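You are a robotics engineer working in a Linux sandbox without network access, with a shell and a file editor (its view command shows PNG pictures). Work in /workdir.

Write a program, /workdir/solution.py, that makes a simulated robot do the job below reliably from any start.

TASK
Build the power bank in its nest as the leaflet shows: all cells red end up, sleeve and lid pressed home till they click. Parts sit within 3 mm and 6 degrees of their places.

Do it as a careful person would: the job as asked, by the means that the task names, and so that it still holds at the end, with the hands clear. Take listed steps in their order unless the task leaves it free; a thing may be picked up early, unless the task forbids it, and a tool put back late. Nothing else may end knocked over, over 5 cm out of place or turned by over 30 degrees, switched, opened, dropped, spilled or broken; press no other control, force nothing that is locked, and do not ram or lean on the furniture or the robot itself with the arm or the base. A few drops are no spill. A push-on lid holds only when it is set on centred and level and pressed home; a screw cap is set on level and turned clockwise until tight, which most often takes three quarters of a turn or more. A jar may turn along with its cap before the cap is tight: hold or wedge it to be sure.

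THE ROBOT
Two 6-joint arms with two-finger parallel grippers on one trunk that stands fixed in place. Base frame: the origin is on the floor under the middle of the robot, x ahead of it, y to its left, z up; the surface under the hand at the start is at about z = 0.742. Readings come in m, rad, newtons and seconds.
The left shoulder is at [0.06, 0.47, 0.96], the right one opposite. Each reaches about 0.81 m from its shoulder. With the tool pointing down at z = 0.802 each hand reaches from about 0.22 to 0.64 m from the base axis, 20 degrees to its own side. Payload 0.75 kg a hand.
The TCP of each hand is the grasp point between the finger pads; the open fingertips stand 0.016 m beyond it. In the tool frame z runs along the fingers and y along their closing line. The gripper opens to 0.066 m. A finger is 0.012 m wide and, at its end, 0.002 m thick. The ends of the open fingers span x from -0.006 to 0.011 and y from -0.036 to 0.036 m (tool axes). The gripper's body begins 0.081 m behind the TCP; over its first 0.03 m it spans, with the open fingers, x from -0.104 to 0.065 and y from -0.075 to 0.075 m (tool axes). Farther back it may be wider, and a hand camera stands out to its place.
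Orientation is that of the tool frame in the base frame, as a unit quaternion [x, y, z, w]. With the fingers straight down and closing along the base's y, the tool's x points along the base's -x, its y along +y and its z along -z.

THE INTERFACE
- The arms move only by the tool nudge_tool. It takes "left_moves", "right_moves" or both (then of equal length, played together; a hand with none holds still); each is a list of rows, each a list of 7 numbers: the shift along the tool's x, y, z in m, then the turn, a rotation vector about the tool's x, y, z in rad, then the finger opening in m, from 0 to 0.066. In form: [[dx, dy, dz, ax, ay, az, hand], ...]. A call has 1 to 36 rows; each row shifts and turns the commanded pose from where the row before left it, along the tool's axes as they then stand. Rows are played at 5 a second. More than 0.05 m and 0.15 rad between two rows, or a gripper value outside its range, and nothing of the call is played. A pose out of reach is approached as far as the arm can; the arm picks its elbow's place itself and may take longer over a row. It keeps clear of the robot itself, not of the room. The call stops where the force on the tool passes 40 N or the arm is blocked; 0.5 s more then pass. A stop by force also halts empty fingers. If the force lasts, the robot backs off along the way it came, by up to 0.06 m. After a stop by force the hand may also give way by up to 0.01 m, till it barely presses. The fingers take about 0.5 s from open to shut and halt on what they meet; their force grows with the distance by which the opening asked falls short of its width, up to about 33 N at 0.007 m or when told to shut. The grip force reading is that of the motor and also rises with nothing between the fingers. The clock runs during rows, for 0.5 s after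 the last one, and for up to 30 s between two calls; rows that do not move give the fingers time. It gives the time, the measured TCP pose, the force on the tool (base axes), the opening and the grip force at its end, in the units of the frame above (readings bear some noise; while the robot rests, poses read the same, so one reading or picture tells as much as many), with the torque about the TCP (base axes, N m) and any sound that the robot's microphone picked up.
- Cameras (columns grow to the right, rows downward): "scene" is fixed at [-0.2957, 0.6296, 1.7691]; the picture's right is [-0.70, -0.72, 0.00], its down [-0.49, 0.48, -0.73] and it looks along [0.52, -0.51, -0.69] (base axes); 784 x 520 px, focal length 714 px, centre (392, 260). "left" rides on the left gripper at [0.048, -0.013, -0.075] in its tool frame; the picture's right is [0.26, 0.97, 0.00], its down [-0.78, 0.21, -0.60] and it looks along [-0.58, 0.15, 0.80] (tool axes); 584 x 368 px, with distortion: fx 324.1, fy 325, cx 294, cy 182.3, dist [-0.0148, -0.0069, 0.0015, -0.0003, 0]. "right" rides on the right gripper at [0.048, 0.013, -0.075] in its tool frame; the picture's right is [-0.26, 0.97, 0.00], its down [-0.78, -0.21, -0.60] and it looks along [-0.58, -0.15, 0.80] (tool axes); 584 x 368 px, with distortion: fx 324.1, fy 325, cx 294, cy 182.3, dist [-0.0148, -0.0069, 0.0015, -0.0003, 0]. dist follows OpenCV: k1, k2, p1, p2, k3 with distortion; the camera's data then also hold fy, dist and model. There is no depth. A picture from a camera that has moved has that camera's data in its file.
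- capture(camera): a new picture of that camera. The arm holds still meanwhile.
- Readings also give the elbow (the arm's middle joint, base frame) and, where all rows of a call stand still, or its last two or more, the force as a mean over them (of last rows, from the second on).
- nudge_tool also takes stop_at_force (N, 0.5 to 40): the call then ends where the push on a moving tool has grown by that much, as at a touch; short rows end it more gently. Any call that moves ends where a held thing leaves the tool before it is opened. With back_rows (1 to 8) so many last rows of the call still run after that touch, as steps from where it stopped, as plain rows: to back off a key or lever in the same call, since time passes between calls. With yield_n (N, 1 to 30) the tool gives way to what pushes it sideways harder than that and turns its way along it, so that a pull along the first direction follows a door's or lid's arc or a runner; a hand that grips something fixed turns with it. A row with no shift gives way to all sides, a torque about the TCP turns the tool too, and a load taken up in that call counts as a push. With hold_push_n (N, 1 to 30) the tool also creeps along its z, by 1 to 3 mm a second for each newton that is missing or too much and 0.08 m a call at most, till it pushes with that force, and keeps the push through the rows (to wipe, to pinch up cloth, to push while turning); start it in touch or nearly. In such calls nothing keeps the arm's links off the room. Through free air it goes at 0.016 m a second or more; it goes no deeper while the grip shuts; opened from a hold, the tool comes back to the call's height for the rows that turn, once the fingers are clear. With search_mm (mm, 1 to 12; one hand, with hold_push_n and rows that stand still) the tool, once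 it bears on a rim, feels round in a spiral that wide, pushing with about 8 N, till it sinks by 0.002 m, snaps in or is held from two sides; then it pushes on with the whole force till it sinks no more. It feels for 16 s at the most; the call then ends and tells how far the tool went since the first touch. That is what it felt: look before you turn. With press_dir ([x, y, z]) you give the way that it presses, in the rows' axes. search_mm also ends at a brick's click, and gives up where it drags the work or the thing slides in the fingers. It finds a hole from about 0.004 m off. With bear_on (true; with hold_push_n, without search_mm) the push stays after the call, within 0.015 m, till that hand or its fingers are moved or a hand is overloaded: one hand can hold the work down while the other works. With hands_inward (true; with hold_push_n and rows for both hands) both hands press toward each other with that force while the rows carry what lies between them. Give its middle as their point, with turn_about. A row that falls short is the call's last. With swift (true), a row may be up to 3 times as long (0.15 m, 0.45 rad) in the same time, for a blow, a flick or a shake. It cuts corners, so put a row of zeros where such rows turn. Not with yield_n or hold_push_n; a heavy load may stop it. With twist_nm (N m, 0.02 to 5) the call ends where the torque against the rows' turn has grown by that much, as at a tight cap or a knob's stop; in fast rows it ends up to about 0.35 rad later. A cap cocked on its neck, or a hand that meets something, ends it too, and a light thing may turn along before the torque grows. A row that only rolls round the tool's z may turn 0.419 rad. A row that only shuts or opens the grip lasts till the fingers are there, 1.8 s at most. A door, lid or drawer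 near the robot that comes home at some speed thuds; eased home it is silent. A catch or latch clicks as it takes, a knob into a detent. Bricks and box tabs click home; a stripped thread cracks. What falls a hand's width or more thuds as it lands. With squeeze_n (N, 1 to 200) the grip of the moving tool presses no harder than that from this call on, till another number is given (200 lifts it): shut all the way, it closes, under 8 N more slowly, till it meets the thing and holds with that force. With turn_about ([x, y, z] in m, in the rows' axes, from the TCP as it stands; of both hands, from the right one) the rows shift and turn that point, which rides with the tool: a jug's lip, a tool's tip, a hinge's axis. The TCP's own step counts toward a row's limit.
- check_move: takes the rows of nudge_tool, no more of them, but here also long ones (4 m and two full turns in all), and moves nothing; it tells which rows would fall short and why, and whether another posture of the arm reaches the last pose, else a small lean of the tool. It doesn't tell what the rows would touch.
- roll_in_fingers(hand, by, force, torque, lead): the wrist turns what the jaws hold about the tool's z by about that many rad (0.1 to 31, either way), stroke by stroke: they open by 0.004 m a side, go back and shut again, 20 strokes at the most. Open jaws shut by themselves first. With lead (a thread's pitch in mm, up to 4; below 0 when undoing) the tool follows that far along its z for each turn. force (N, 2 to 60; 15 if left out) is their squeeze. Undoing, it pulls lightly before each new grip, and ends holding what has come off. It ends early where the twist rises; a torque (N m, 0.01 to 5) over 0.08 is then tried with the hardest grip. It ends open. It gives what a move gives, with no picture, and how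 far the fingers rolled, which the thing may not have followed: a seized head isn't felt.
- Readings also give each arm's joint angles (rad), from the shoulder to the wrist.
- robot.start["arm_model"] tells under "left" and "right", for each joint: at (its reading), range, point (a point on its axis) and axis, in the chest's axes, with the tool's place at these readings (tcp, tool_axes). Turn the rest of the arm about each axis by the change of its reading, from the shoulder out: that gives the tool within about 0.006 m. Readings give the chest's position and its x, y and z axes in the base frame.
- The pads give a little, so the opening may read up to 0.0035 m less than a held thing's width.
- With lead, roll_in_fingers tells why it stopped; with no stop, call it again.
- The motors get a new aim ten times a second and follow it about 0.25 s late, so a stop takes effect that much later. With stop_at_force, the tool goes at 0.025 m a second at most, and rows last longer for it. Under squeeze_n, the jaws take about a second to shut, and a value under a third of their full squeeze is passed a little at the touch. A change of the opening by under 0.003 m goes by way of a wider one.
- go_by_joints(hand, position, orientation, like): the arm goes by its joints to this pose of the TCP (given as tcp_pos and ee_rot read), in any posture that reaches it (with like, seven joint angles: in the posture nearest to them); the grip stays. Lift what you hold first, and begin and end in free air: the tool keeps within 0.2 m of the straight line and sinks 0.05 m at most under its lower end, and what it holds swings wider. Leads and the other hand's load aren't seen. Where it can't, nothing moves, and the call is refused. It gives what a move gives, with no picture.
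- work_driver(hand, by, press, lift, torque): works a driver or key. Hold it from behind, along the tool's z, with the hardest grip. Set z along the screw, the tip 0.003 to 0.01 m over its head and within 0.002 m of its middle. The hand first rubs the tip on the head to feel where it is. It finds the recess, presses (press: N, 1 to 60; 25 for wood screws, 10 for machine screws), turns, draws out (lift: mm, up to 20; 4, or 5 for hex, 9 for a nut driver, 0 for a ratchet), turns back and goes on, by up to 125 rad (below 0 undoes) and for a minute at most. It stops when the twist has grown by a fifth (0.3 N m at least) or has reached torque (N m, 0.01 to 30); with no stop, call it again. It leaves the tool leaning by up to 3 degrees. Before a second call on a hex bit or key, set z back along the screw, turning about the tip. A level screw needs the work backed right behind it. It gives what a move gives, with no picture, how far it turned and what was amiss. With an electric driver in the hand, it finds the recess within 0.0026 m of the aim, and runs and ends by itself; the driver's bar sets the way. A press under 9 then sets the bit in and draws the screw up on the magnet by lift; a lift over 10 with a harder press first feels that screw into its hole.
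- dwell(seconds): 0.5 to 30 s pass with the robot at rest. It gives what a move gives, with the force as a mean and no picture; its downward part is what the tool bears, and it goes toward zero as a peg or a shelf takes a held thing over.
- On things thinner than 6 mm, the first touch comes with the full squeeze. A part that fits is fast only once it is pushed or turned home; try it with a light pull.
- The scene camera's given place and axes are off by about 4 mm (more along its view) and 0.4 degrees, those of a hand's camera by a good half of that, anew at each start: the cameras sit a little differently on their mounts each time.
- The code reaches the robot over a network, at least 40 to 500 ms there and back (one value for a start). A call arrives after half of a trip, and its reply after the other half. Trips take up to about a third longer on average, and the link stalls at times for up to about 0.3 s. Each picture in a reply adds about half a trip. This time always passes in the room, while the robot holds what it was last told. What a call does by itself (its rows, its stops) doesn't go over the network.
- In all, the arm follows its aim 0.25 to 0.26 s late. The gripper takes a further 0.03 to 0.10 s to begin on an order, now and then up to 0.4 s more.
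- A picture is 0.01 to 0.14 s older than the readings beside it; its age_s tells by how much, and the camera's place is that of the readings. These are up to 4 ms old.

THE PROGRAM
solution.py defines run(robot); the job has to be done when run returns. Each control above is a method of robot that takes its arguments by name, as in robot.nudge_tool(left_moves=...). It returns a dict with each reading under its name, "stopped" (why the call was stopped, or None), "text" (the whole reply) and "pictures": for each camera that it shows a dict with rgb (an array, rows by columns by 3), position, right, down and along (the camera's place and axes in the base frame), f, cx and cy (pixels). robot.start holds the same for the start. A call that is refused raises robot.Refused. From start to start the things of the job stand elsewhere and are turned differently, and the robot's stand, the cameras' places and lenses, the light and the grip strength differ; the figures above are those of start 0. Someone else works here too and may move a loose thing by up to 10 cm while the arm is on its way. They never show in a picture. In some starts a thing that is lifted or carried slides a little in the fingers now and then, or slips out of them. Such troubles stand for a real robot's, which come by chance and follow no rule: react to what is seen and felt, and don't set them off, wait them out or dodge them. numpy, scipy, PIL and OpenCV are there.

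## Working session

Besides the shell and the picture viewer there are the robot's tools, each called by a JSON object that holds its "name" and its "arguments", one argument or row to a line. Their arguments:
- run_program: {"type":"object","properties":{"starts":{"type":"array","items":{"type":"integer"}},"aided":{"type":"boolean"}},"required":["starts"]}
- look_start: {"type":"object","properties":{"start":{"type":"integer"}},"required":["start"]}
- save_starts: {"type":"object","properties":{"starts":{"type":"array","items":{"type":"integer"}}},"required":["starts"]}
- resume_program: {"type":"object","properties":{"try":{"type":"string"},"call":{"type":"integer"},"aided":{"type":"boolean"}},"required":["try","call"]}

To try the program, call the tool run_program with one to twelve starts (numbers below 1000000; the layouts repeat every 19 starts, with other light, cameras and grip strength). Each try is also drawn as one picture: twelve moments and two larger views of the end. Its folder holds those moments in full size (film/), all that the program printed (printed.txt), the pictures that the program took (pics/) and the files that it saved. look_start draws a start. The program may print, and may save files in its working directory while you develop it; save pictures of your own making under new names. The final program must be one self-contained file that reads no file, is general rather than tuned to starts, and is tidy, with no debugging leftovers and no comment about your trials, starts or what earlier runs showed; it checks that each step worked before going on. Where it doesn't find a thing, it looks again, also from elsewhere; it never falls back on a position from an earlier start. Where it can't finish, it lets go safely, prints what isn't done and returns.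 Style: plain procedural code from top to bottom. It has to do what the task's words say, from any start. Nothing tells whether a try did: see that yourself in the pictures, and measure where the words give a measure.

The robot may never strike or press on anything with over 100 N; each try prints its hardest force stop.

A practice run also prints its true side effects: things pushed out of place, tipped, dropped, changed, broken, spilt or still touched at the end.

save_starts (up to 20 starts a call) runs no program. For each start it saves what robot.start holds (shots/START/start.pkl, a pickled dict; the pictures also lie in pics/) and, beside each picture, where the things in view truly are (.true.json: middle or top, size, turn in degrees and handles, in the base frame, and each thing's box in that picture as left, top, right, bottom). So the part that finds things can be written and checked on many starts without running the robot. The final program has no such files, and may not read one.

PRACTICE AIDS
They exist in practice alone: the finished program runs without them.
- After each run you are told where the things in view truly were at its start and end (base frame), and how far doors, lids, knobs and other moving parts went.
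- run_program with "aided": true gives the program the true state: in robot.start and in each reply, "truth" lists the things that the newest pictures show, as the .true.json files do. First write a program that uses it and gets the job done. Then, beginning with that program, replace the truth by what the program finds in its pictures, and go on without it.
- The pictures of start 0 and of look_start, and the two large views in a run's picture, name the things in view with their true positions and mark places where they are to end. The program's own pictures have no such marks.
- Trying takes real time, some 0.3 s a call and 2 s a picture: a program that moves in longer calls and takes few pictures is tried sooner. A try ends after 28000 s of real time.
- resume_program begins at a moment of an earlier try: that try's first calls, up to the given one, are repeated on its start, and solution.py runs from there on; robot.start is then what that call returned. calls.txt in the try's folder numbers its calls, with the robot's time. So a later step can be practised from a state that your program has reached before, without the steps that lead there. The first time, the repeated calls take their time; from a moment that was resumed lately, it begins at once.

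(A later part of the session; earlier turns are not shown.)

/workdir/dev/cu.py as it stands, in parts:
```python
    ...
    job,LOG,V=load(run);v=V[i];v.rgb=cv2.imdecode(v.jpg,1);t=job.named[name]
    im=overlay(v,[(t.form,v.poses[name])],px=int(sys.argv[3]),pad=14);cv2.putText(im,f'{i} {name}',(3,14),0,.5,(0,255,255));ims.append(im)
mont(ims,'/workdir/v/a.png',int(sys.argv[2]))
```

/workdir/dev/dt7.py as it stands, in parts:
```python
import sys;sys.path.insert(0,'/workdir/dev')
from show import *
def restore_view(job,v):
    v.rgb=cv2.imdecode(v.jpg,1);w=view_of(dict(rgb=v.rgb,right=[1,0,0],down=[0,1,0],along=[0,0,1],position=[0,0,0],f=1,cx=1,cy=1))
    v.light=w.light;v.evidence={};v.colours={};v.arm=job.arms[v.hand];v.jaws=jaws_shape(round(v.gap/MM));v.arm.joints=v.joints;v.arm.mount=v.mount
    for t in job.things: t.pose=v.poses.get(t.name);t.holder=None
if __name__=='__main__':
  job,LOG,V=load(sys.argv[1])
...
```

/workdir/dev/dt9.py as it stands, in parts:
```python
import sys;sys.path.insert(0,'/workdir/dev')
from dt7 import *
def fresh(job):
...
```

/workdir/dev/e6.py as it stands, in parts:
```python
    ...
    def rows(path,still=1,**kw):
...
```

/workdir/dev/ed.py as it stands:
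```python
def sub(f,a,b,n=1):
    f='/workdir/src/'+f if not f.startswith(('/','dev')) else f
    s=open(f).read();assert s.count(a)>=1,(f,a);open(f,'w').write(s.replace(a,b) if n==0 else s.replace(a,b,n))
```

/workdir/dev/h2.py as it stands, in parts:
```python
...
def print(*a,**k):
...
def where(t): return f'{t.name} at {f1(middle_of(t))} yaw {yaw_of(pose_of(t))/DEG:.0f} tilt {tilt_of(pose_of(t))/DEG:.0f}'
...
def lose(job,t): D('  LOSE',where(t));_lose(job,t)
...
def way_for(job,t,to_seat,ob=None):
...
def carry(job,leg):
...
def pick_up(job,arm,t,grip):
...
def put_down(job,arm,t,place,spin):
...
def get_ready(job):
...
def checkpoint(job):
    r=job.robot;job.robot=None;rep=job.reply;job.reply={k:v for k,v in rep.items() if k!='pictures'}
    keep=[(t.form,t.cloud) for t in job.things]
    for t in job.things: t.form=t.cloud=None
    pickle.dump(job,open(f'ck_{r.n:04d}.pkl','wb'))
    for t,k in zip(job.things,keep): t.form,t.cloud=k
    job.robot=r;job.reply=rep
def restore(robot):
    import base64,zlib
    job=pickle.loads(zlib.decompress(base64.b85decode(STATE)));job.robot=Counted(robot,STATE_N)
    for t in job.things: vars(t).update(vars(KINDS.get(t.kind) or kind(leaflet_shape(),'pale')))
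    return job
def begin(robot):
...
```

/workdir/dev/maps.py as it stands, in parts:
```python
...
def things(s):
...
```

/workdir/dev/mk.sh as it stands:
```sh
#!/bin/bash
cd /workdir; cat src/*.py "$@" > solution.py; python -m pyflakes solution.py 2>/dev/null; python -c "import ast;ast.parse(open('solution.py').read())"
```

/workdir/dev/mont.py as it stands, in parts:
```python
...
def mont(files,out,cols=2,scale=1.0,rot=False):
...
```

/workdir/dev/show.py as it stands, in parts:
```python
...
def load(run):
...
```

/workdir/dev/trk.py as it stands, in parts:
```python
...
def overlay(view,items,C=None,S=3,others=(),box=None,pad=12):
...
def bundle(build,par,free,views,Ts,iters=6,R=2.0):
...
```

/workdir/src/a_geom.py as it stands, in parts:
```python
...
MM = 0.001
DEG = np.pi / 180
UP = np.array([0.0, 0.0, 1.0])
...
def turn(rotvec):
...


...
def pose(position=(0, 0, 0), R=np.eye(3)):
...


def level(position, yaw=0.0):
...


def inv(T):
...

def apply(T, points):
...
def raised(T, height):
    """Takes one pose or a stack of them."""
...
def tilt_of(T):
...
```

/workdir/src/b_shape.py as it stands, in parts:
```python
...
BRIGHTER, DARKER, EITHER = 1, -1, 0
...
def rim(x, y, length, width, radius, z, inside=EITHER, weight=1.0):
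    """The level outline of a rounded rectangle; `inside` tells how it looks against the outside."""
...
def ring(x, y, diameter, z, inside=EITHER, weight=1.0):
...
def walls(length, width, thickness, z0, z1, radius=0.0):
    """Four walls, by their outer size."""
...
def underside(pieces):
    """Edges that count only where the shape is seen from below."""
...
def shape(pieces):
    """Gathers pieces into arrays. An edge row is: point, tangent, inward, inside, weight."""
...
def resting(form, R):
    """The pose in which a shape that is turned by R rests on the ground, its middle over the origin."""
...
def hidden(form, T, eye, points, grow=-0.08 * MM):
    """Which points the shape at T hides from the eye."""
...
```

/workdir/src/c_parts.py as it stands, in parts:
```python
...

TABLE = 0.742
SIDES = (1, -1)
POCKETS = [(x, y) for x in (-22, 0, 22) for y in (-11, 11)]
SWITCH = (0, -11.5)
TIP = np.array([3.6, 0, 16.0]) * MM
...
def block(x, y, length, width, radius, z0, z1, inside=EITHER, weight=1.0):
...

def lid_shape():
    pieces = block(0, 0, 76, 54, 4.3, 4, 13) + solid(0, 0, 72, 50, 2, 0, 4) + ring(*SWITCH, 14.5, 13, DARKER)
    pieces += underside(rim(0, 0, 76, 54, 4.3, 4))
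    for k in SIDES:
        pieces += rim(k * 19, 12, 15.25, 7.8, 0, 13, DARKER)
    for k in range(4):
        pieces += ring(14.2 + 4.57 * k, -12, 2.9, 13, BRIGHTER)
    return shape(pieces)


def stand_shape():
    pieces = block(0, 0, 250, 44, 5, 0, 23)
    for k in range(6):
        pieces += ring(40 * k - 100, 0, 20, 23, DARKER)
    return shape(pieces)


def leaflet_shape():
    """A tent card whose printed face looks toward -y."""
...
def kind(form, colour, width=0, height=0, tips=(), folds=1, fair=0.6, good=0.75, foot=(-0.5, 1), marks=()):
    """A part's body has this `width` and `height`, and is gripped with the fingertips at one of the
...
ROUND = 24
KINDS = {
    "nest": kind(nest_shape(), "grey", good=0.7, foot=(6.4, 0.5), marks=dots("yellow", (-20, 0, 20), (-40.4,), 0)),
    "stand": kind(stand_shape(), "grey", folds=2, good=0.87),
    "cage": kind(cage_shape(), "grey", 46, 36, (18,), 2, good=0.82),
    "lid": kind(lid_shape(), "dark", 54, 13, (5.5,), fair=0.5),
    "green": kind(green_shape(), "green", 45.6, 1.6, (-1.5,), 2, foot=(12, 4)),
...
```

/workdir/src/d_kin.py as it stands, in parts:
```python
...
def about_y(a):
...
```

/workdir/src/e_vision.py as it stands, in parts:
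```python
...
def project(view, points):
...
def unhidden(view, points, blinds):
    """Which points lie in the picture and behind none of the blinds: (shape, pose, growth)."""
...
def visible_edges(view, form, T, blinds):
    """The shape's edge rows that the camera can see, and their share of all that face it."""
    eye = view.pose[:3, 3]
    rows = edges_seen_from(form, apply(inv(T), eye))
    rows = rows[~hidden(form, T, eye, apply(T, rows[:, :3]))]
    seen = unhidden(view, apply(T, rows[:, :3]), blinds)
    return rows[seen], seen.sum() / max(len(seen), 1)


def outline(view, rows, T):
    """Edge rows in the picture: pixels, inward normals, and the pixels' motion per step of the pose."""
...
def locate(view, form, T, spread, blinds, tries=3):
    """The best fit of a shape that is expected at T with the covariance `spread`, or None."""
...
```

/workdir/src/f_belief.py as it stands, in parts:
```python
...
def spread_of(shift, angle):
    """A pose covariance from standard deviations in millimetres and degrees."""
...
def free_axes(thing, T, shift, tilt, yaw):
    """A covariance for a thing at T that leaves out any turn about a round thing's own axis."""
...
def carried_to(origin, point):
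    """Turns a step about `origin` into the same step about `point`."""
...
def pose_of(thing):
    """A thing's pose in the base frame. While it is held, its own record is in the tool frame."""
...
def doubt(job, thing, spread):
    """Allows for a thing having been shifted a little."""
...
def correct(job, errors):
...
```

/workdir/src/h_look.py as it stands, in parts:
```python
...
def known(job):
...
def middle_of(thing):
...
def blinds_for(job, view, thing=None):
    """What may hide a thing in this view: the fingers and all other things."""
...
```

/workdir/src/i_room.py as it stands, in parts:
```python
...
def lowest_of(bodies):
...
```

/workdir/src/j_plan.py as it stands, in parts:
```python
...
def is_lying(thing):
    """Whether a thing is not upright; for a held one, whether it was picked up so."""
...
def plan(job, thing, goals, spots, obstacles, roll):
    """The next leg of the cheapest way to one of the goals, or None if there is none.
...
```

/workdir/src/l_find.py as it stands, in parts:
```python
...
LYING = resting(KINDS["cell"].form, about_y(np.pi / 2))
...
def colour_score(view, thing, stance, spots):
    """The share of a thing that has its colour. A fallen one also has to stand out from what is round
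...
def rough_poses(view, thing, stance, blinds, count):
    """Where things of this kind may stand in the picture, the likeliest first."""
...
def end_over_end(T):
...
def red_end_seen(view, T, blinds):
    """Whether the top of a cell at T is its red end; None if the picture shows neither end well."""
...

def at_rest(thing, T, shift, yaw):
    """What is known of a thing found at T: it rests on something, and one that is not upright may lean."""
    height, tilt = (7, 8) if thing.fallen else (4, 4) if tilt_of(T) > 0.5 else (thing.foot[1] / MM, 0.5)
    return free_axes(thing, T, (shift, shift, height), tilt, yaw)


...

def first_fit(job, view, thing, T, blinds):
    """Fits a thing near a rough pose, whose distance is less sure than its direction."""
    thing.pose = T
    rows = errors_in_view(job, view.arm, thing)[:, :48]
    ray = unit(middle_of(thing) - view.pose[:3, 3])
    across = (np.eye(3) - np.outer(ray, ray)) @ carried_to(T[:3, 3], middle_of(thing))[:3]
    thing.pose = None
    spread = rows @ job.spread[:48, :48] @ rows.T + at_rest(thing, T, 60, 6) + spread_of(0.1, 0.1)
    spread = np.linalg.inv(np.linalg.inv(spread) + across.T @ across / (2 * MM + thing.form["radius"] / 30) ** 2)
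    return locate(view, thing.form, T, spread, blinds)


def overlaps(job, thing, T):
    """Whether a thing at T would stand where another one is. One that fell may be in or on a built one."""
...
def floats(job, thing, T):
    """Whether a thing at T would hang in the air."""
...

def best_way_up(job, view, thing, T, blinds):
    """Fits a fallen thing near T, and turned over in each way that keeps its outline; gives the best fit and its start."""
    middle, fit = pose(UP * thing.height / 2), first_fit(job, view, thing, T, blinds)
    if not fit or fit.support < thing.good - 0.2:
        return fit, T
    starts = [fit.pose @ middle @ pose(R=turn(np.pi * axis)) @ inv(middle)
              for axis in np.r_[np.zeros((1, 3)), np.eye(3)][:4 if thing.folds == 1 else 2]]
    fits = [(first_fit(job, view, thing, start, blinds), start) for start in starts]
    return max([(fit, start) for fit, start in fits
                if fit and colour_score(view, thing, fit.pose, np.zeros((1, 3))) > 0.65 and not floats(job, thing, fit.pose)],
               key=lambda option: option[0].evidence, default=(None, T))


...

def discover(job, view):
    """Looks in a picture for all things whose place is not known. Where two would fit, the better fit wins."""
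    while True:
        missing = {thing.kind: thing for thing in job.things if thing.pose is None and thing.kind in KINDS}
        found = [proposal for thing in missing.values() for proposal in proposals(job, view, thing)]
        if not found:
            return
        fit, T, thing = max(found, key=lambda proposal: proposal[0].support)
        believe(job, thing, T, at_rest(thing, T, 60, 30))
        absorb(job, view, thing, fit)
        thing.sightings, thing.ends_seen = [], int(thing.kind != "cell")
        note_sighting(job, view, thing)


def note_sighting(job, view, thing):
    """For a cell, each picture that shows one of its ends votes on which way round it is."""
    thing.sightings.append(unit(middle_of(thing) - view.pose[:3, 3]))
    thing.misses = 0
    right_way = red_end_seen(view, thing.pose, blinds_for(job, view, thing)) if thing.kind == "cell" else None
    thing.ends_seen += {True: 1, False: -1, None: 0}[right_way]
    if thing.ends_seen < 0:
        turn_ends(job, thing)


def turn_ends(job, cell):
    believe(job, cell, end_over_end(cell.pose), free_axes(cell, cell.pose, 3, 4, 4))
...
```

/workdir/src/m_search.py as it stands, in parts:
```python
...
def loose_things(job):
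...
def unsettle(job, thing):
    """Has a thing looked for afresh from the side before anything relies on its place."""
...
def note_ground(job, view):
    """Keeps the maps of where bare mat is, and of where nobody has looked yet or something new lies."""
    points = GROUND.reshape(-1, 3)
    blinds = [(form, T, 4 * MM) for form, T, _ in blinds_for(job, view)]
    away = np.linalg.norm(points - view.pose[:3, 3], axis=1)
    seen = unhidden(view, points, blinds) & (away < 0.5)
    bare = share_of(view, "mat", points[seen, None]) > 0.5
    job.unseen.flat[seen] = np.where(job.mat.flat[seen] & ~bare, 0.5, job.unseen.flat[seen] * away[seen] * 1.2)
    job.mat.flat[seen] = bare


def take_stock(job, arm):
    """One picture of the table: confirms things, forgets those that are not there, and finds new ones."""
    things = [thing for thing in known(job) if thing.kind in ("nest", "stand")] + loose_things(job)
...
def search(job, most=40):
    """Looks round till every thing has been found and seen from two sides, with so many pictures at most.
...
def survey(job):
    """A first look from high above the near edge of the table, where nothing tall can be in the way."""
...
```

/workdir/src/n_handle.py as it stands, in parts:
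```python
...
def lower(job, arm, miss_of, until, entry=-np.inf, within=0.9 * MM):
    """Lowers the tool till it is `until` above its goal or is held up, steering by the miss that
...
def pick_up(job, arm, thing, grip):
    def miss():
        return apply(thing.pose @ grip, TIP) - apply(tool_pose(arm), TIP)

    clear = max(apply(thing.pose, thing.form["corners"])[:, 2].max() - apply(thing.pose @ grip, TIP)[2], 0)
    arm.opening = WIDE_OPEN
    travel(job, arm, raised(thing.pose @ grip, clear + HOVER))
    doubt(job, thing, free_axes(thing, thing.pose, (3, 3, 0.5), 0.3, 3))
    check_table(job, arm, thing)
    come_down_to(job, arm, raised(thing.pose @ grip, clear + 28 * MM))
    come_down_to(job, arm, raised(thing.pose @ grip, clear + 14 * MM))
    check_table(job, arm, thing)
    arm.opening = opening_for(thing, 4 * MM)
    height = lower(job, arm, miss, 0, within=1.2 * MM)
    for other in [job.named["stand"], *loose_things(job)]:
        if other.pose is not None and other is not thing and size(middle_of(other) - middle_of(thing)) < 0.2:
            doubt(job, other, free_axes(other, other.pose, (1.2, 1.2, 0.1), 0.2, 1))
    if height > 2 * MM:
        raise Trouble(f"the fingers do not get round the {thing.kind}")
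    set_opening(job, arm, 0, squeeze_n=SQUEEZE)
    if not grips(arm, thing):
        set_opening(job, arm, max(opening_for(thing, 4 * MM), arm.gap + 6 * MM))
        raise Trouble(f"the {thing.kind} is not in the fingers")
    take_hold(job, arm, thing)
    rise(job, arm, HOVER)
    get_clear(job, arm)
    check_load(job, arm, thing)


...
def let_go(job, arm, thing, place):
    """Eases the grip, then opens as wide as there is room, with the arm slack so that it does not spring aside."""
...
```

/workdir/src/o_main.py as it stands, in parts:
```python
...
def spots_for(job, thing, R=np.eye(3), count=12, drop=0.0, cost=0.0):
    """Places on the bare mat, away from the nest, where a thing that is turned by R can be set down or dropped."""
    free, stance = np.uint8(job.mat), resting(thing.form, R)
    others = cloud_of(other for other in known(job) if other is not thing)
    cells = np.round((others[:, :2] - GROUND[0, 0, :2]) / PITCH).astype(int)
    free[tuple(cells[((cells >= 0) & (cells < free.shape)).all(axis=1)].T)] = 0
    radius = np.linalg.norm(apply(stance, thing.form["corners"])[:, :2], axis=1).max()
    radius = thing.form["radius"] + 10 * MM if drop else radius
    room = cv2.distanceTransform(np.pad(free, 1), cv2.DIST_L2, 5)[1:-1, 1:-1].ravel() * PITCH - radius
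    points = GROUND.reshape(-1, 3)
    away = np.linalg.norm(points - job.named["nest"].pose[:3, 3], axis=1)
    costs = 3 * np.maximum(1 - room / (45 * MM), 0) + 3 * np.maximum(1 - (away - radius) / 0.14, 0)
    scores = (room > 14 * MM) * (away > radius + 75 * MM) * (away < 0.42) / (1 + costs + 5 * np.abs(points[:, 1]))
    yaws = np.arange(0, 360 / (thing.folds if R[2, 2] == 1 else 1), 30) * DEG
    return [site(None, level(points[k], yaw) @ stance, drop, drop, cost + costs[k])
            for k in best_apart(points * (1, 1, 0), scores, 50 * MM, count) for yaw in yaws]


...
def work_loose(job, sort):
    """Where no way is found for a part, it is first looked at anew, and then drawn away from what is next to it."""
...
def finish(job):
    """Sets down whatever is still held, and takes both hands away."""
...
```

View /workdir/v/a.png

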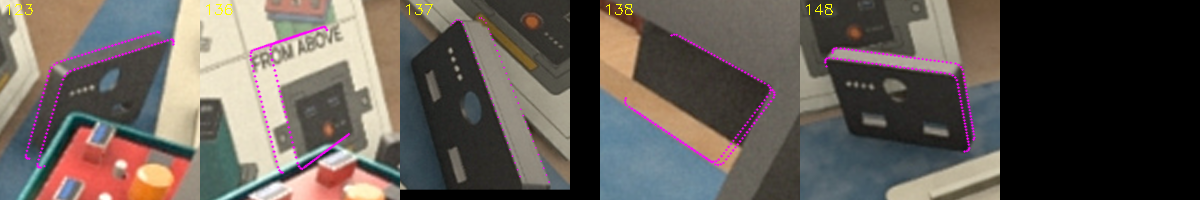

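```bash
cd /workdir; cat > /tmp/e5.py <<'EOF'
import sys;sys.path.insert(0,'/workdir/dev')
from ed import sub
sub('e_vision.py','''    """The shape's edge rows that the camera can see, and their share of all that face it."""
''','''    """The shape's edge rows that the camera can see, and their share of all that face it. On a shape
    that stands on edge the light falls differently, so either side of an edge may be the brighter."""
''')
sub('e_vision.py','''    seen = unhidden(view, apply(T, rows[:, :3]), blinds)
''','''    rows[:, 9] *= abs(T[2, 2]) > 0.6
    seen = unhidden(view, apply(T, rows[:, :3]), blinds)
''')
sub('c_parts.py','underside(rim(0, 0, 76, 54, 4.3, 4))','underside(rim(0, 0, 76, 54, 4.3, 4) + rim(0, 0, 72, 50, 2, 0))')
sub('dev/h2.py',"    for t in job.things: vars(t).update(vars(KINDS.get(t.kind) or kind(leaflet_shape(),'pale')))\n","    for t in job.things:\n        vars(t).update(vars(KINDS.get(t.kind) or kind(leaflet_shape(),'pale')))\n        for k,x in dict(fallen=False,lay=False,ends_seen=1).items(): vars(t).setdefault(k,x)\n")
EOF
python /tmp/e5.py; python dev/dt9.py 029_start5 "[123,124,128,133,136,137,138,148]" lid | cut -c1-110
cat > dev/x4.py <<'EOF'
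def knock(job,name,R,drop):
    t=job.named[name];goals=[p for r in (R,R.T) for p in spots_for(job,t,r,5,drop*MM)]
    leg=plan(job,t,goals,[],known(job),0)
    if not leg: print(name,'cannot knock');return False
    pick_up(job,leg.arm,t,leg.grip);leg=plan(job,t,goals,[],known(job),0) or leg
    put_down(job,leg.arm,t,leg.place,leg.spin);let_go(job,leg.arm,t,leg.place);t.fallen=True;lose(job,t);return True
def right(job,name):
    t=job.named[name];job.setbacks=0
    for k in range(6):
        try:
            get_ready(job);n=len(VIEWS);search(job,10)
            if t.pose is None: print(name,'NOT FOUND views',n,len(VIEWS));return
            print('  ',where(t),'up',pose_of(t)[2,:3],'views',n,len(VIEWS))
            if not t.holder and not is_lying(t): return True
            leg=way_for(job,t,False)
            if not leg: print('   no way');job.setbacks+=1;work_loose(job,t.kind);continue
            carry(job,leg)
        except Trouble as e:
            print('   setback',e);job.setbacks+=1
            if t.pose is not None and not t.holder: unsettle(job,t)
def _run(robot):
    job=begin(robot);survey(job);search(job)
    for name,R,drop in KNOCKS:
        try:
            if knock(job,name,R,drop):
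                if not right(job,name) and job.named[name].pose is None: job.things.remove(job.named[name])
        except Trouble as e: print(name,'knock failed',e);get_ready(job)
    finish(job)
KNOCKS=[(n,about_y(112*DEG),35) for n in ('lid','cap','green','blue','red')]+[('button',about_y(80*DEG),12),('cage',about_y(80*DEG),2)]
EOF
dev/mk.sh dev/h2.py dev/x4.py
```

```text
123 lid 5.8s [ 434. -212.  775.] up [ 0.01 -1.   -0.  ] sup 0.82 sh 0.8 ev 99
124 lid 5.8s hints [ 436. -202.  779.] 0.23
128 lid 5.5s hints [ 420. -231.  788.] 0.13
133 lid 4.9s [ 433. -224.  771.] up [-0.01 -1.   -0.  ] sup 0.76 sh 1.0 ev 99
136 lid 4.2s hints 
137 lid 5.7s hints [ 411. -224.  796.] 0.19 [ 413. -223.  794.] 0.17
138 lid 6.2s hints 
148 lid 7.6s [ 421. -223.  779.] up [ 0.02 -1.   -0.04] sup 0.78 sh 1.0 ev 114
```

{"name": "run_program", "arguments": {
  "starts": [2]
}}

```text
start 2: the program ran to its end; ended at 274 s after 170 calls; force stops 0; side effects: none; picture: runs/030_start2/film.png
truly, at the start (base frame, m): bottom cap middle [0.326, -0.039, 0.749], turned 22.0 degrees; green contact board middle [0.465, -0.22, 0.756], turned -90.0 degrees; cell cage middle [0.445, 0.407, 0.782], turned 91.0 degrees; cell middle [0.379, 0.336, 0.774], turned 134.0 degrees; cell middle [0.561, 0.253, 0.772], turned 169.0 degrees; cell middle [0.465, 0.215, 0.779], turned -10.0 degrees; cell middle [0.516, 0.182, 0.774], turned 95.0 degrees; cell middle [0.353, 0.045, 0.774], turned 109.0 degrees; cell middle [0.362, -0.142, 0.774], turned -126.0 degrees; blue contact board middle [0.465, -0.32, 0.759], turned -90.0 degrees; red control board middle [0.465, -0.42, 0.76], turned -90.0 degrees; power button middle [0.353, -0.194, 0.748], turned 164.0 degrees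; sleeve middle [0.334, -0.413, 0.781], turned -106.0 degrees; port lid middle [0.352, -0.306, 0.749], turned 157.0 degrees; cell stand middle [0.465, 0.195, 0.753], turned -90.0 degrees; board rest middle [0.465, -0.32, 0.748], turned -90.0 degrees
truly, at the end (base frame, m): bottom cap middle [0.326, -0.039, 0.749], turned 22.0 degrees; green contact board middle [0.465, -0.22, 0.756], turned -90.0 degrees; cell cage middle [0.445, 0.407, 0.782], turned 91.0 degrees; cell middle [0.379, 0.336, 0.774], turned 134.0 degrees; cell middle [0.561, 0.253, 0.772], turned 169.0 degrees; cell middle [0.465, 0.215, 0.779], turned -10.0 degrees; cell middle [0.516, 0.182, 0.774], turned 95.0 degrees; cell middle [0.353, 0.045, 0.774], turned 109.0 degrees; blue contact board middle [0.465, -0.32, 0.759], turned -90.0 degrees; red control board middle [0.465, -0.42, 0.76], turned -90.0 degrees; power button middle [0.353, -0.194, 0.748], turned 164.0 degrees; sleeve middle [0.334, -0.413, 0.781], turned -106.0 degrees; port lid middle [0.374, 0.259, 0.78], turned -90.0 degrees; cell stand middle [0.465, 0.195, 0.753], turned -90.0 degrees; board rest middle [0.465, -0.32, 0.748], turned -90.0 degrees; charger middle [0.293, -0.725, 0.753], turned -90.0 degrees
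   lid at 349.0 154.4 745.9 yaw 61 tilt 177 up [ 0.04 -0.05 -1.  ] views 21 23
   setback the fingers do not get round the lid
   lid at 349.2 155.5 744.3 yaw 60 tilt 178 up [ 0.    0.03 -1.  ] views 25 26
   no way
   lid at 350.1 157.2 744.6 yaw 60 tilt 179 up [ 0.02  0.   -1.  ] views 26 27
   setback the fingers do not get round the lid
   lid at 350.3 152.6 741.0 yaw 60 tilt 179 up [ 0.02  0.01 -1.  ] views 29 30
   no way
   lid at 348.7 153.9 743.0 yaw 60 tilt 178 up [-0.02  0.02 -1.  ] views 30 31
   no way
   lid at 329.4 174.2 748.1 yaw 60 tilt 179 up [ 0.01  0.02 -1.  ] views 32 35
Traceback (most recent call last):
  File "solution.py", line 2368, in run
    else: _run(robot)
          ~~~~^^^^^^^
  File "solution.py", line 2397, in _run
    if knock(job,name,R,drop):
       ~~~~~^^^^^^^^^^^^^^^^^
  File "solution.py", line 2375, in knock
    leg=plan(job,t,goals,[],known(job),0)
  File "solution.py", line 1242, in plan
    by_grip = best[i] + grip_costs + costs.min(axis=0)
                                     ~~~~~~~~~^^^^^^^^
ValueError: zero-size array to reduction operation minimum which has no identity

lid~ lid~ slide lid~ | calls 170 views 41 cpu 57
```

```bash
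cd /workdir; grep -v "^\[[0-9]*\]        " runs/030_start2/dbg.txt | sed -n '/look17/,$p' | cut -c1-190 | head -70; python dev/show.py 030 "[18,19,20,21,22,23,24,25,34]" 3 400
```

```text
[45]   look17r: lid 0.88/0.9/0.2 blue 0.87/0.2/0.2
[57]   look18r: 
[57]     load 0.82/0.8 True
[57]   held 1.4 0.0 -2.3 -0.4 0.3 -0.2 gap 0.0535
[59]   look19r: 
[59]     load 0.72/0.8 True
[62]   look20r: 
[62]     load 0.73/0.8 True
[66]   at 0.0 -0.1 35.0 -0.4 0.4 0.1 lift 0.035 p -9.4
[71]   LOSE lid at 370.0 189.9 779.7 yaw 60 tilt 112
[74]   face 300.0 190.0 747.0 None left
[75]   look21l: nest 0.83/1.0/0.8 stand 0.99/0.7/1.2 cage? 0.98/0.0/1.1 green 0.84/1.0/1.5 blue 0.63/1.0/1.2 red 0.67/0.5/2.1 cap 0.69/0.6/0.5 cell 1 0.82/1.0/0.9 cell 2 0.81/1.0/1.8 cell 6 
[75]   FOUND lid at 349.2 154.2 746.0 yaw 60 tilt 178
[76]   face 349.2 154.2 746.0 lid left
[77]   look22l: stand 1.00/0.7/0.9 lid 0.72/1.0/0.2 cell 1? 0.98/0.1/0.8 cell 3 0.70/0.9/0.6 cell 4 0.65/0.8/0.7 cell 5 0.69/0.9/0.8 cell 6 0.84/1.0/0.6
[77] !!    lid at 349.0 154.4 745.9 yaw 61 tilt 177 up [ 0.04 -0.05 -1.  ] views 21 23
[77]   way lid  aside  left cost 16.4 final False tilt 60 camup False tip 0.0 0.0 8.3 lift 0 to 354.4 226.8 780.0 t 0.7
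[77] == lid at 349.0 154.4 745.9 yaw 61 tilt 177 left final False t 139
[79]   look23l: lid 0.63/1.0/2.3
[82]   look24l: lid 0.56/1.0/0.3
[91] !!    setback the fingers do not get round the lid
[93]   face 349.6 154.3 744.0 lid left
[94]   look25l: stand 0.97/0.2/0.3 lid 0.82/1.0/1.6 cell 1 0.83/0.8/0.4 cell 4? 0.85/0.1/0.1
[94] !!    lid at 349.2 155.5 744.3 yaw 60 tilt 178 up [ 0.    0.03 -1.  ] views 25 26
[94]   way lid  aside  None t 0.7
[94] !!    no way
[95]   face 349.2 155.5 744.3 lid left
[96]   look26l: stand 0.99/0.6/0.2 cage 0.67/1.0/0.1 lid 0.72/1.0/1.9 cell 1 0.75/1.0/0.4 cell 4 0.70/0.8/0.3 cell 5 0.84/1.0/0.1
[96] !!    lid at 350.1 157.2 744.6 yaw 60 tilt 179 up [ 0.02  0.   -1.  ] views 26 27
[96]   way lid  aside  left cost 18.8 final True tilt 82 camup False tip 0.0 0.0 8.3 lift 42 to 360.0 136.0 775.8 t 0.6
[96] == lid at 350.1 157.2 744.6 yaw 60 tilt 179 left final True t 165
[98]   look27l: stand? 1.00/0.0/0.0 lid 0.65/1.0/3.7
[101]   look28l: lid 0.62/1.0/0.6
[109] !!    setback the fingers do not get round the lid
[111]   face 349.9 153.6 743.7 lid left
[112]   look29l: nest 0.83/1.0/0.1 stand 0.99/0.4/0.5 lid 0.66/1.0/2.9 green 0.87/0.6/0.1 cap 0.65/0.6/1.4 cell 2 0.68/0.9/0.3 cell 3 0.78/0.7/0.7 cell 4 0.81/0.7/1.0 cell 6 0.91/1.0/0.2 but
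[112] !!    lid at 350.3 152.6 741.0 yaw 60 tilt 179 up [ 0.02  0.01 -1.  ] views 29 30
[112]   way lid  aside  None t 0.7
[112] !!    no way
[113]   face 350.3 152.6 741.0 lid left
[114]   look30l: nest 0.82/0.5/0.0 stand? 0.99/0.1/0.0 lid 0.66/1.0/2.9
[114] !!    lid at 348.7 153.9 743.0 yaw 60 tilt 178 up [-0.02  0.02 -1.  ] views 30 31
[114]   way lid  aside  None t 0.7
[114] !!    no way
[114] == slide lid at 348.7 153.9 743.0 yaw 60 tilt 178 -28.1 28.5 0.0
[116]   look31l: lid 0.63/1.0/1.0
[131]   LOSE lid at 349.1 154.5 743.7 yaw 60 tilt 180
[132]   face 280.0 150.0 747.0 None left
[133]   look32l: cell 1 0.94/0.3/1.0
[134]   face 370.0 150.0 747.0 None left
[135]   look33l: nest 0.81/0.6/0.1 stand 0.98/0.5/0.3 green 0.67/0.6/0.6 blue 0.70/0.9/0.7 red? 0.46/1.0/0.3 sleeve? 0.43/1.0/0.2 cap 0.74/0.8/0.6 cell 2 0.83/1.0/1.2 cell 3 0.85/1.0/0.3 cel
[135]   FOUND lid at 330.5 175.6 750.2 yaw 60 tilt 179
[136]   face 330.5 175.6 750.2 lid left
[137]   look34l: lid 0.84/1.0/2.7 cap? 0.76/0.0/0.1 cell 6 0.81/0.7/0.4
[137] !!    lid at 329.4 174.2 748.1 yaw 60 tilt 179 up [ 0.01  0.02 -1.  ] views 32 35
[137]   way lid  aside  left cost 24.9 final False tilt 50 camup True tip 28.3 0.0 6.5 lift 0 to 380.0 266.5 780.0 t 0.3
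[137] == lid at 329.4 174.2 748.1 yaw 60 tilt 179 left final False t 235
[139]   look35l: nest 0.89/0.4/0.2 stand? 0.99/0.1/0.3 lid 0.75/0.7/1.6 sleeve? 0.39/0.7/0.2 cap 0.77/0.5/0.2 cell 2 0.73/0.2/0.2 cell 6 0.69/0.7/0.2
[142]   look36l: stand? 0.93/0.1/0.1 lid 0.68/1.0/0.6 sleeve? 0.49/0.7/0.4 cap 0.79/0.5/0.4 cell 2 0.88/0.2/0.8 cell 6 0.81/0.8/0.5
[150]   look37l: 
[150]     load 0.63/0.9 True
[150]   held -4.0 0.3 0.9 -0.4 -0.8 -1.3 gap 0.0533
[150]   way lid held aside  left cost 18.5 final False tilt 51 camup True tip 32.0 0.5 8.0 lift 0 to 380.0 253.5 780.0 t 0.2
[152]   look38l: 
[152]     load 0.86/0.9 True
[155]   look39l: 
[155]     load 0.81/0.9 True
[163]   at 1.1 -0.1 1.0 0.2 -0.8 -0.4 lift 0.0 p 7.9
[170]   look40l: stand 0.98/0.3/0.5 cage 1.00/0.4/0.5 lid 0.85/1.0/1.2 cell 1 0.88/1.0/0.5
[170] !! Traceback (most recent call last):
```

View /workdir/v/a.png

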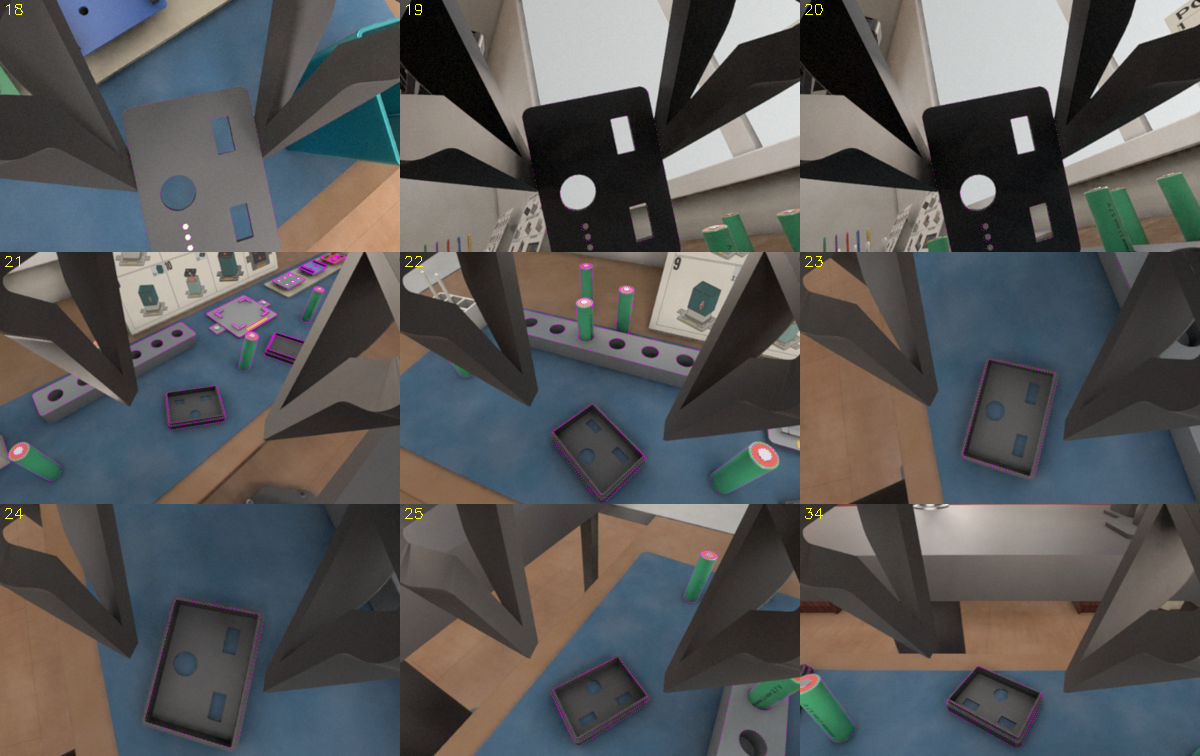

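```bash
cd /workdir; cat > dev/cz.py <<'EOF'
import sys;sys.path.insert(0,'/workdir/dev')
from dt9 import *
ims=[]
for run,i,name in eval(sys.argv[1]):
    job,LOG,V=load(run);fresh(job);v=V[i];v.rgb=cv2.imdecode(v.jpg,1);t=job.named[name]
    u=project(v,apply(v.poses[name],t.form['corners']));c=(u.min(0)+u.max(0))/2;r=np.ptp(u,axis=0).max()/2+8;px=int(sys.argv[3])
    crop=cv2.warpAffine(v.rgb[:,:,::-1],np.array([[-1,0,c[0]+r],[0,-1,c[1]+r]])*px/(2*r),(px,px),flags=cv2.INTER_CUBIC)
    im=(255*np.clip(crop/np.percentile(crop,99),0,1)**.8).astype('u1');cv2.putText(im,f'{i} {name}',(3,14),0,.5,(0,255,255));ims.append(im)
mont(ims,'/workdir/v/a.png',int(sys.argv[2]))
EOF
python dev/cz.py "[('030',24,'lid'),('030',36,'lid'),('030',38,'lid')]" 3 400
```

```text
(no output)
```

View /workdir/v/a.png

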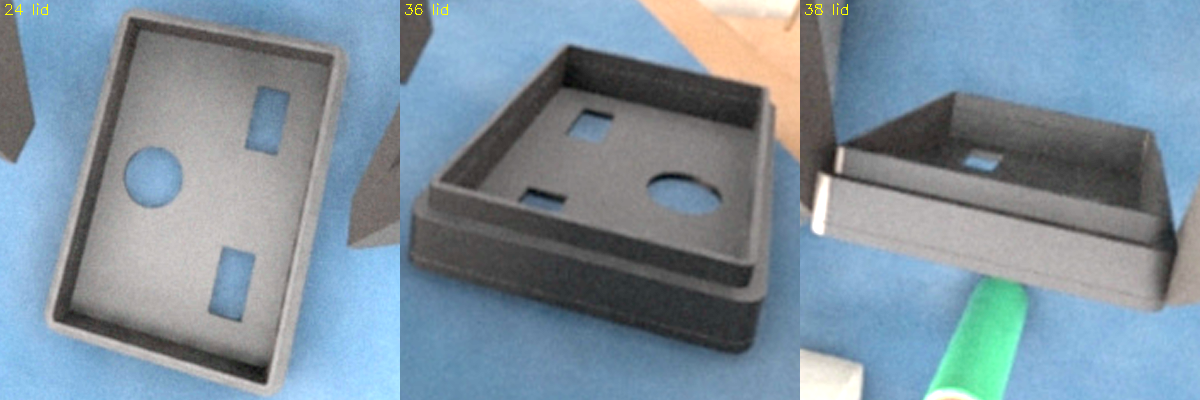

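```bash
cd /workdir; cat > dev/fu.py <<'EOF'
import sys;sys.path.insert(0,'/workdir/dev')
from dt9 import *
def prep(run,idx,name):
    job,LOG,V=load(run);fresh(job);vs=[];Ts=[]
    for i in idx:
        v=V[i];restore_view(job,v);v.blinds=[(v.jaws,v.tool,MM)];vs.append(v);Ts.append(v.poses[name])
    return vs,Ts
def relocate(form,vs,Ts,sp=spread_of(4,3)):
    return [locate(v,form,T,sp,v.blinds,6).pose for v,T in zip(vs,Ts)]
if __name__=='__main__':
    def build(p):
        ps=block(0,0,76,54,4.3,11.4,13)+walls(76,54,3.3,p['zs'],11.4,3)+walls(p['lo'],p['wo'],1.4,p['zl'],p['zs'],1)
        ps+=rim(0,0,76,54,4.3,p['zs'])+rim(0,0,p['lo'],p['wo'],2.2,p['zl'],EITHER,.5)+rim(0,0,p['li'],p['wi'],0,p['zl'])+rim(0,0,p['li'],p['wi'],0,p['zf'],EITHER,.5)
        ps+=ring(*SWITCH,14.5,p['zh'])+rim(19,12,15.25,7.8,0,p['zh'])+rim(-19,12,15.25,7.8,0,p['zh'])
        return shape(ps)
    vs,Ts=prep('030',[22,23,24,25,27,28,31,34,35,36,37],'lid')
    par=dict(zs=4,zl=-1,lo=72.3,wo=50.2,li=69.4,wi=47.5,zf=11.3,zh=11.3)
    form=build(par);T2=[]
    for v,T in zip(vs,Ts):
        m=pose(UP*6.5*MM);fs=[locate(v,form,T@level((0,0,0),a),spread_of(4,3),v.blinds,6) for a in (0,np.pi)];f=max(fs,key=lambda f:f.evidence);T2.append(f.pose);print([round(f.support,2) for f in fs],end=' ')
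    par,T2=bundle(build,par,['zs','zl','lo','wo','li','wi'],vs,T2)
    form=build(par);print([round(apply(T,UP*13*MM)[2]*1e3,1) for T in T2])
    mont([overlay(v,[(form,T)],px=300) for v,T in list(zip(vs,T2))[2::2][:4]],'/workdir/v/a.png',4)
EOF
python dev/fu.py
```

```text
[np.float64(0.67), np.float64(0.62)] [np.float64(0.64), np.float64(0.55)] [np.float64(0.53), np.float64(0.5)] [np.float64(0.71), np.float64(0.65)] [np.float64(0.52), np.float64(0.49)] [np.float64(0.5), np.float64(0.45)] [np.float64(0.5), np.float64(0.44)] [np.float64(0.76), np.float64(0.68)] [np.float64(0.57), np.float64(0.51)] [np.float64(0.52), np.float64(0.47)] [np.float64(0.57), np.float64(0.55)] zs=4.34, zl=-0.57, lo=72.57, wo=50.27, li=69.38, wi=47.46 rms 0.3
[np.float64(741.3), np.float64(741.8), np.float64(738.5), np.float64(741.0), np.float64(735.6), np.float64(737.0), np.float64(737.6), np.float64(742.0), np.float64(741.9), np.float64(742.2), np.float64(785.9)]
```

View /workdir/v/a.png

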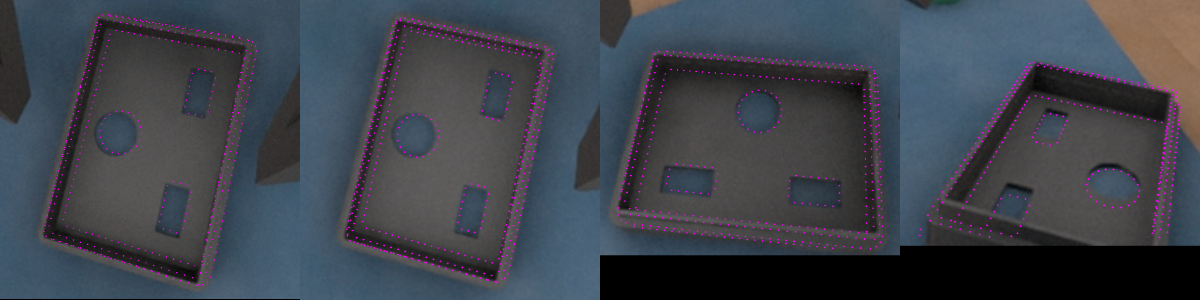

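```bash
cd /workdir; cat > /tmp/e6.py <<'EOF'
import sys;sys.path.insert(0,'/workdir/dev')
from ed import sub
def between(f,a,b,new):
    f='/workdir/src/'+f;s=open(f).read();i=s.index(a);k=s.index(b,i) if b else len(s);open(f,'w').write(s[:i]+new+s[k:])
between('c_parts.py','def lid_shape','def stand_shape','''def lid_shape():
    def holes(z, inside):
        return ring(*SWITCH, 14.5, z, inside) + rim(19, 12, 15.25, 7.8, 0, z, inside) + rim(-19, 12, 15.25, 7.8, 0, z, inside)

    pieces = (block(0, 0, 76, 54, 4.3, 11.4, 13) + holes(13, DARKER) + walls(76, 54, 3.2, 4, 11.4, 3)
              + walls(72.3, 50.2, 1.4, 0, 4, 1))
    pieces += underside(holes(11.3, EITHER) + rim(0, 0, 76, 54, 4.3, 4, EITHER, 0.5) + rim(0, 0, 72.3, 50.2, 2.2, 0, EITHER, 0.3)
                        + rim(0, 0, 69.4, 47.5, 0, 0, DARKER) + rim(0, 0, 69.4, 47.5, 0, 11.3, BRIGHTER, 0.3))
    for k in range(4):
        pieces += ring(14.2 + 4.57 * k, -12, 2.9, 13, BRIGHTER)
    return shape(pieces)


''')
sub('c_parts.py','TABLE = 0.742\n','TABLE, MAT = 0.742, 0.7415\n')
between('l_find.py','def at_rest','def first_fit','''def lies_flat(thing, T):
    """Whether a thing at T lies on the mat with one of its faces."""
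    return np.abs(T[2, :3]).max() > np.cos(2 * DEG) and abs(lowest_of([(thing.form, T)]) - MAT) < MM


def at_rest(thing, T, shift, yaw):
    """What is known of a thing found at T: it rests on something, and one that is not upright may lean."""
    if thing.fallen:
        height, tilt = (1, 0.7) if lies_flat(thing, T) else (7, 8)
    else:
        height, tilt = (4, 4) if tilt_of(T) > 0.5 else (thing.foot[1] / MM, 0.5)
    return free_axes(thing, T, (shift, shift, height), tilt, yaw)


def keep_above_mat(job, thing):
    """Tells the filter that a thing's lowest corner is not below the mat."""
    for _ in range(3):
        corner = min(apply(thing.pose, thing.form["corners"]), key=lambda point: point[2])
        if corner[2] < MAT - MM:
            row = np.zeros(len(job.spread))
            row[thing.slot:thing.slot + 6] = carried_to(thing.pose[:3, 3], corner)[2]
            doubt(job, thing, spread_of((0, 0, (MAT - corner[2]) / MM), 0))
            gain = job.spread @ row / (row @ job.spread @ row + (0.5 * MM) ** 2)
            correct(job, gain * (MAT - corner[2]))
            job.spread -= np.outer(gain, row @ job.spread)


def stances_of(job, thing):
    """The poses over the ground in which to look for a thing, in groups that are tried one after the
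    other. A thing that fell may lie any way up, lean on something, or lie on top of something."""
    if not thing.fallen:
        return [[raised(stance, TABLE + thing.foot[0])] for stance in [np.eye(4)] + [LYING] * (thing.kind == "cell")]
    tops = [apply(other.pose, UP * other.height)[2] - MAT for other in job.things if other.built]
    floors = np.unique(np.round(np.r_[0, 1, np.array(tops) / (12 * MM)])) * 12 * MM + MAT
    eighths = range(-7 if thing.folds == 1 else 0, 9)
    turns = [(0, k) for k in eighths] + [(k, 0) for k in eighths if k % 8 and thing.folds < ROUND]
    return [[raised(resting(thing.form, turn(np.array([x, y, 0]) * np.pi / 8)), floor)
             for x, y in turns for floor in (floors if (x + y) % 4 == 0 else floors[:1])]]


''')
between('l_find.py','def best_way_up','def discover','''def ways_up(thing, T):
    """T, and for a fallen thing also T turned over in each way that keeps its outline."""
    if not thing.fallen or thing.kind == "cell":
        return [T]
    middle = pose(UP * thing.height / 2)
    poses = [T @ middle @ pose(R=turn(np.pi * axis)) @ inv(middle) for axis in np.eye(3)[:3 if thing.folds == 1 else 1]]
    return [T] + [raised(P, lowest_of([(thing.form, T)]) - lowest_of([(thing.form, P)])) for P in poses]


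def proposals(job, view, thing):
    """Good fits of a thing in this picture, each with its rough pose; those that fall a little short are
    kept as hints. Of a fallen thing's fits only the best one is given, and rather a flat one."""
    blinds, fits = blinds_for(job, view), []
    for stances in stances_of(job, thing):
        rough = [(score + 0.1 * thing.fallen * lies_flat(thing, T), T)
                 for stance in stances for score, T in rough_poses(view, thing, stance, blinds, 4)
                 if score > 0.3 and not (thing.fallen and (floats(job, thing, T) or overlaps(job, thing, T)))]
        for score, T in [(score, P) for score, T in sorted(rough, key=lambda option: -option[0])[:14] for P in ways_up(thing, T)]:
            good, whole = thing.good, 0.85 if thing.kind == "stand" else 0.6
            if thing.kind == "cell" and tilt_of(T) > 0.5:
                good, whole, T = 0.75, 0.9, end_over_end(T) if red_end_seen(view, T, blinds) == False else T
            elif thing.fallen:
                good -= 0.1 * lies_flat(thing, T)
            fit = first_fit(job, view, thing, T, blinds)
            if not fit or overlaps(job, thing, fit.pose):
                continue
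            if thing.fallen and colour_score(view, thing, fit.pose, np.zeros((1, 3))) < 0.65:
                continue
            promise = fit.support - good + 0.15 * min(fit.shown - whole, 0)
            if fit.support > good and fit.shown > whole:
                fits.append((fit, T, thing))
            elif promise > (-0.05 if thing.kind == "stand" else -0.12) and fit.shown > 0.4:
                job.hints.append(Record(thing=thing, pose=fit.pose, promise=promise + score / 2))
        if fits:
            break
    fits.sort(key=lambda proposal: -proposal[0].evidence - 15 * lies_flat(thing, proposal[1]))
    return fits[:1] if thing.fallen else fits


''')
sub('l_find.py','''    if thing.ends_seen < 0:
        turn_ends(job, thing)
''','''    if thing.ends_seen < 0:
        turn_ends(job, thing)
    if thing.fallen:
        keep_above_mat(job, thing)
''')
sub('m_search.py','''    job.mat.flat[seen] = bare
''','''    job.mat.flat[seen] = bare
    for thing in loose_things(job):
        if lies_flat(thing, thing.pose):
            job.mat.flat[hidden(thing.form, thing.pose, middle_of(thing) + 3 * UP, points, 8 * MM)] = True
''')
sub('o_main.py','radius = thing.form["radius"] + 10 * MM if drop else radius','radius = thing.form["radius"] if drop else radius')
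sub('n_handle.py','''    height = lower(job, arm, miss, 0, within=1.2 * MM)
''','''    by_touch = apply(thing.pose @ grip, TIP)[2] < MAT + 2 * MM and thing.height < 5 * MM
    height = lower(job, arm, miss, -3 * MM if by_touch else 0, within=1.2 * MM)
''')
sub('n_handle.py','if height > 2 * MM:','if height > (3.5 if by_touch else 2) * MM:')
sub('dev/x4.py',"leg=plan(job,t,goals,[],known(job),0)\n","leg=goals and plan(job,t,goals,[],known(job),0)\n")
sub('dev/x4.py',"leg=plan(job,t,goals,[],known(job),0) or leg","leg=plan(job,t,goals,[],known(job),0) or leg")
EOF
python /tmp/e6.py; python dev/dt9.py 029_start5 "[123,124,128,133,136,137,138,148]" lid | cut -c1-110;python dev/dt9.py 030 "[21,22,23,24,25,26,29,33,34,35,40]" lid | cut -c1-110; python dev/dt9.py 029_start0 "[96,102,104]" red
```

```text
123 lid 12.1s hints [ 435. -225.  768.] 0.21 [ 435. -225.  768.] 0.20
124 lid 11.7s hints 
128 lid 11.0s [ 436. -222.  769.] up [-0. -1.  0.] sup 0.79 sh 1.0 ev 115
133 lid 10.6s [ 435. -223.  769.] up [ 0. -1.  0.] sup 0.75 sh 1.0 ev 99
136 lid 7.8s hints 
137 lid 12.7s [ 436. -223.  769.] up [-0. -1.  0.] sup 0.87 sh 0.8 ev 127
138 lid 13.8s hints 
148 lid 14.1s [ 436. -222.  769.] up [ 0. -1.  0.] sup 0.83 sh 1.0 ev 134
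21 lid 8.4s [349. 156. 748.] up [ 0.    0.01 -1.  ] sup 0.69 sh 1.0 ev 107
22 lid 8.6s [350. 155. 747.] up [ 0.   -0.01 -1.  ] sup 0.72 sh 1.0 ev 134
23 lid 5.5s [350. 155. 749.] up [-0.    0.02 -1.  ] sup 0.81 sh 1.0 ev 186
24 lid 4.9s [350. 155. 748.] up [ 0.  0. -1.] sup 0.78 sh 1.0 ev 154
25 lid 8.7s [350. 155. 748.] up [ 0.    0.02 -1.  ] sup 0.75 sh 1.0 ev 151
26 lid 7.3s [350. 156. 748.] up [ 0.  0. -1.] sup 0.70 sh 1.0 ev 111
29 lid 9.2s [349. 155. 748.] up [ 0.   -0.01 -1.  ] sup 0.83 sh 1.0 ev 196
33 lid 8.6s [329. 173. 748.] up [-0.01 -0.01 -1.  ] sup 0.77 sh 1.0 ev 158
34 lid 7.2s [330. 174. 749.] up [ 0.01  0.01 -1.  ] sup 0.77 sh 1.0 ev 155
35 lid 7.9s [329. 173. 748.] up [-0. -0. -1.] sup 0.80 sh 0.8 ev 135
40 lid 4.1s hints 
96 red 5.3s hints [ 427. -177.  753.] 0.17 [ 429. -180.  749.] 0.17
102 red 5.7s [ 436. -169.  756.] up [ 0.12 -0.27  0.96] sup 0.92 sh 1.0 ev 190
104 red 5.5s [ 437. -167.  754.] up [ 0.11 -0.27  0.96] sup 0.90 sh 0.9 ev 166
```

```bash
cd /workdir; dev/mk.sh dev/h2.py dev/x4.py
```

```text
(no output)
```

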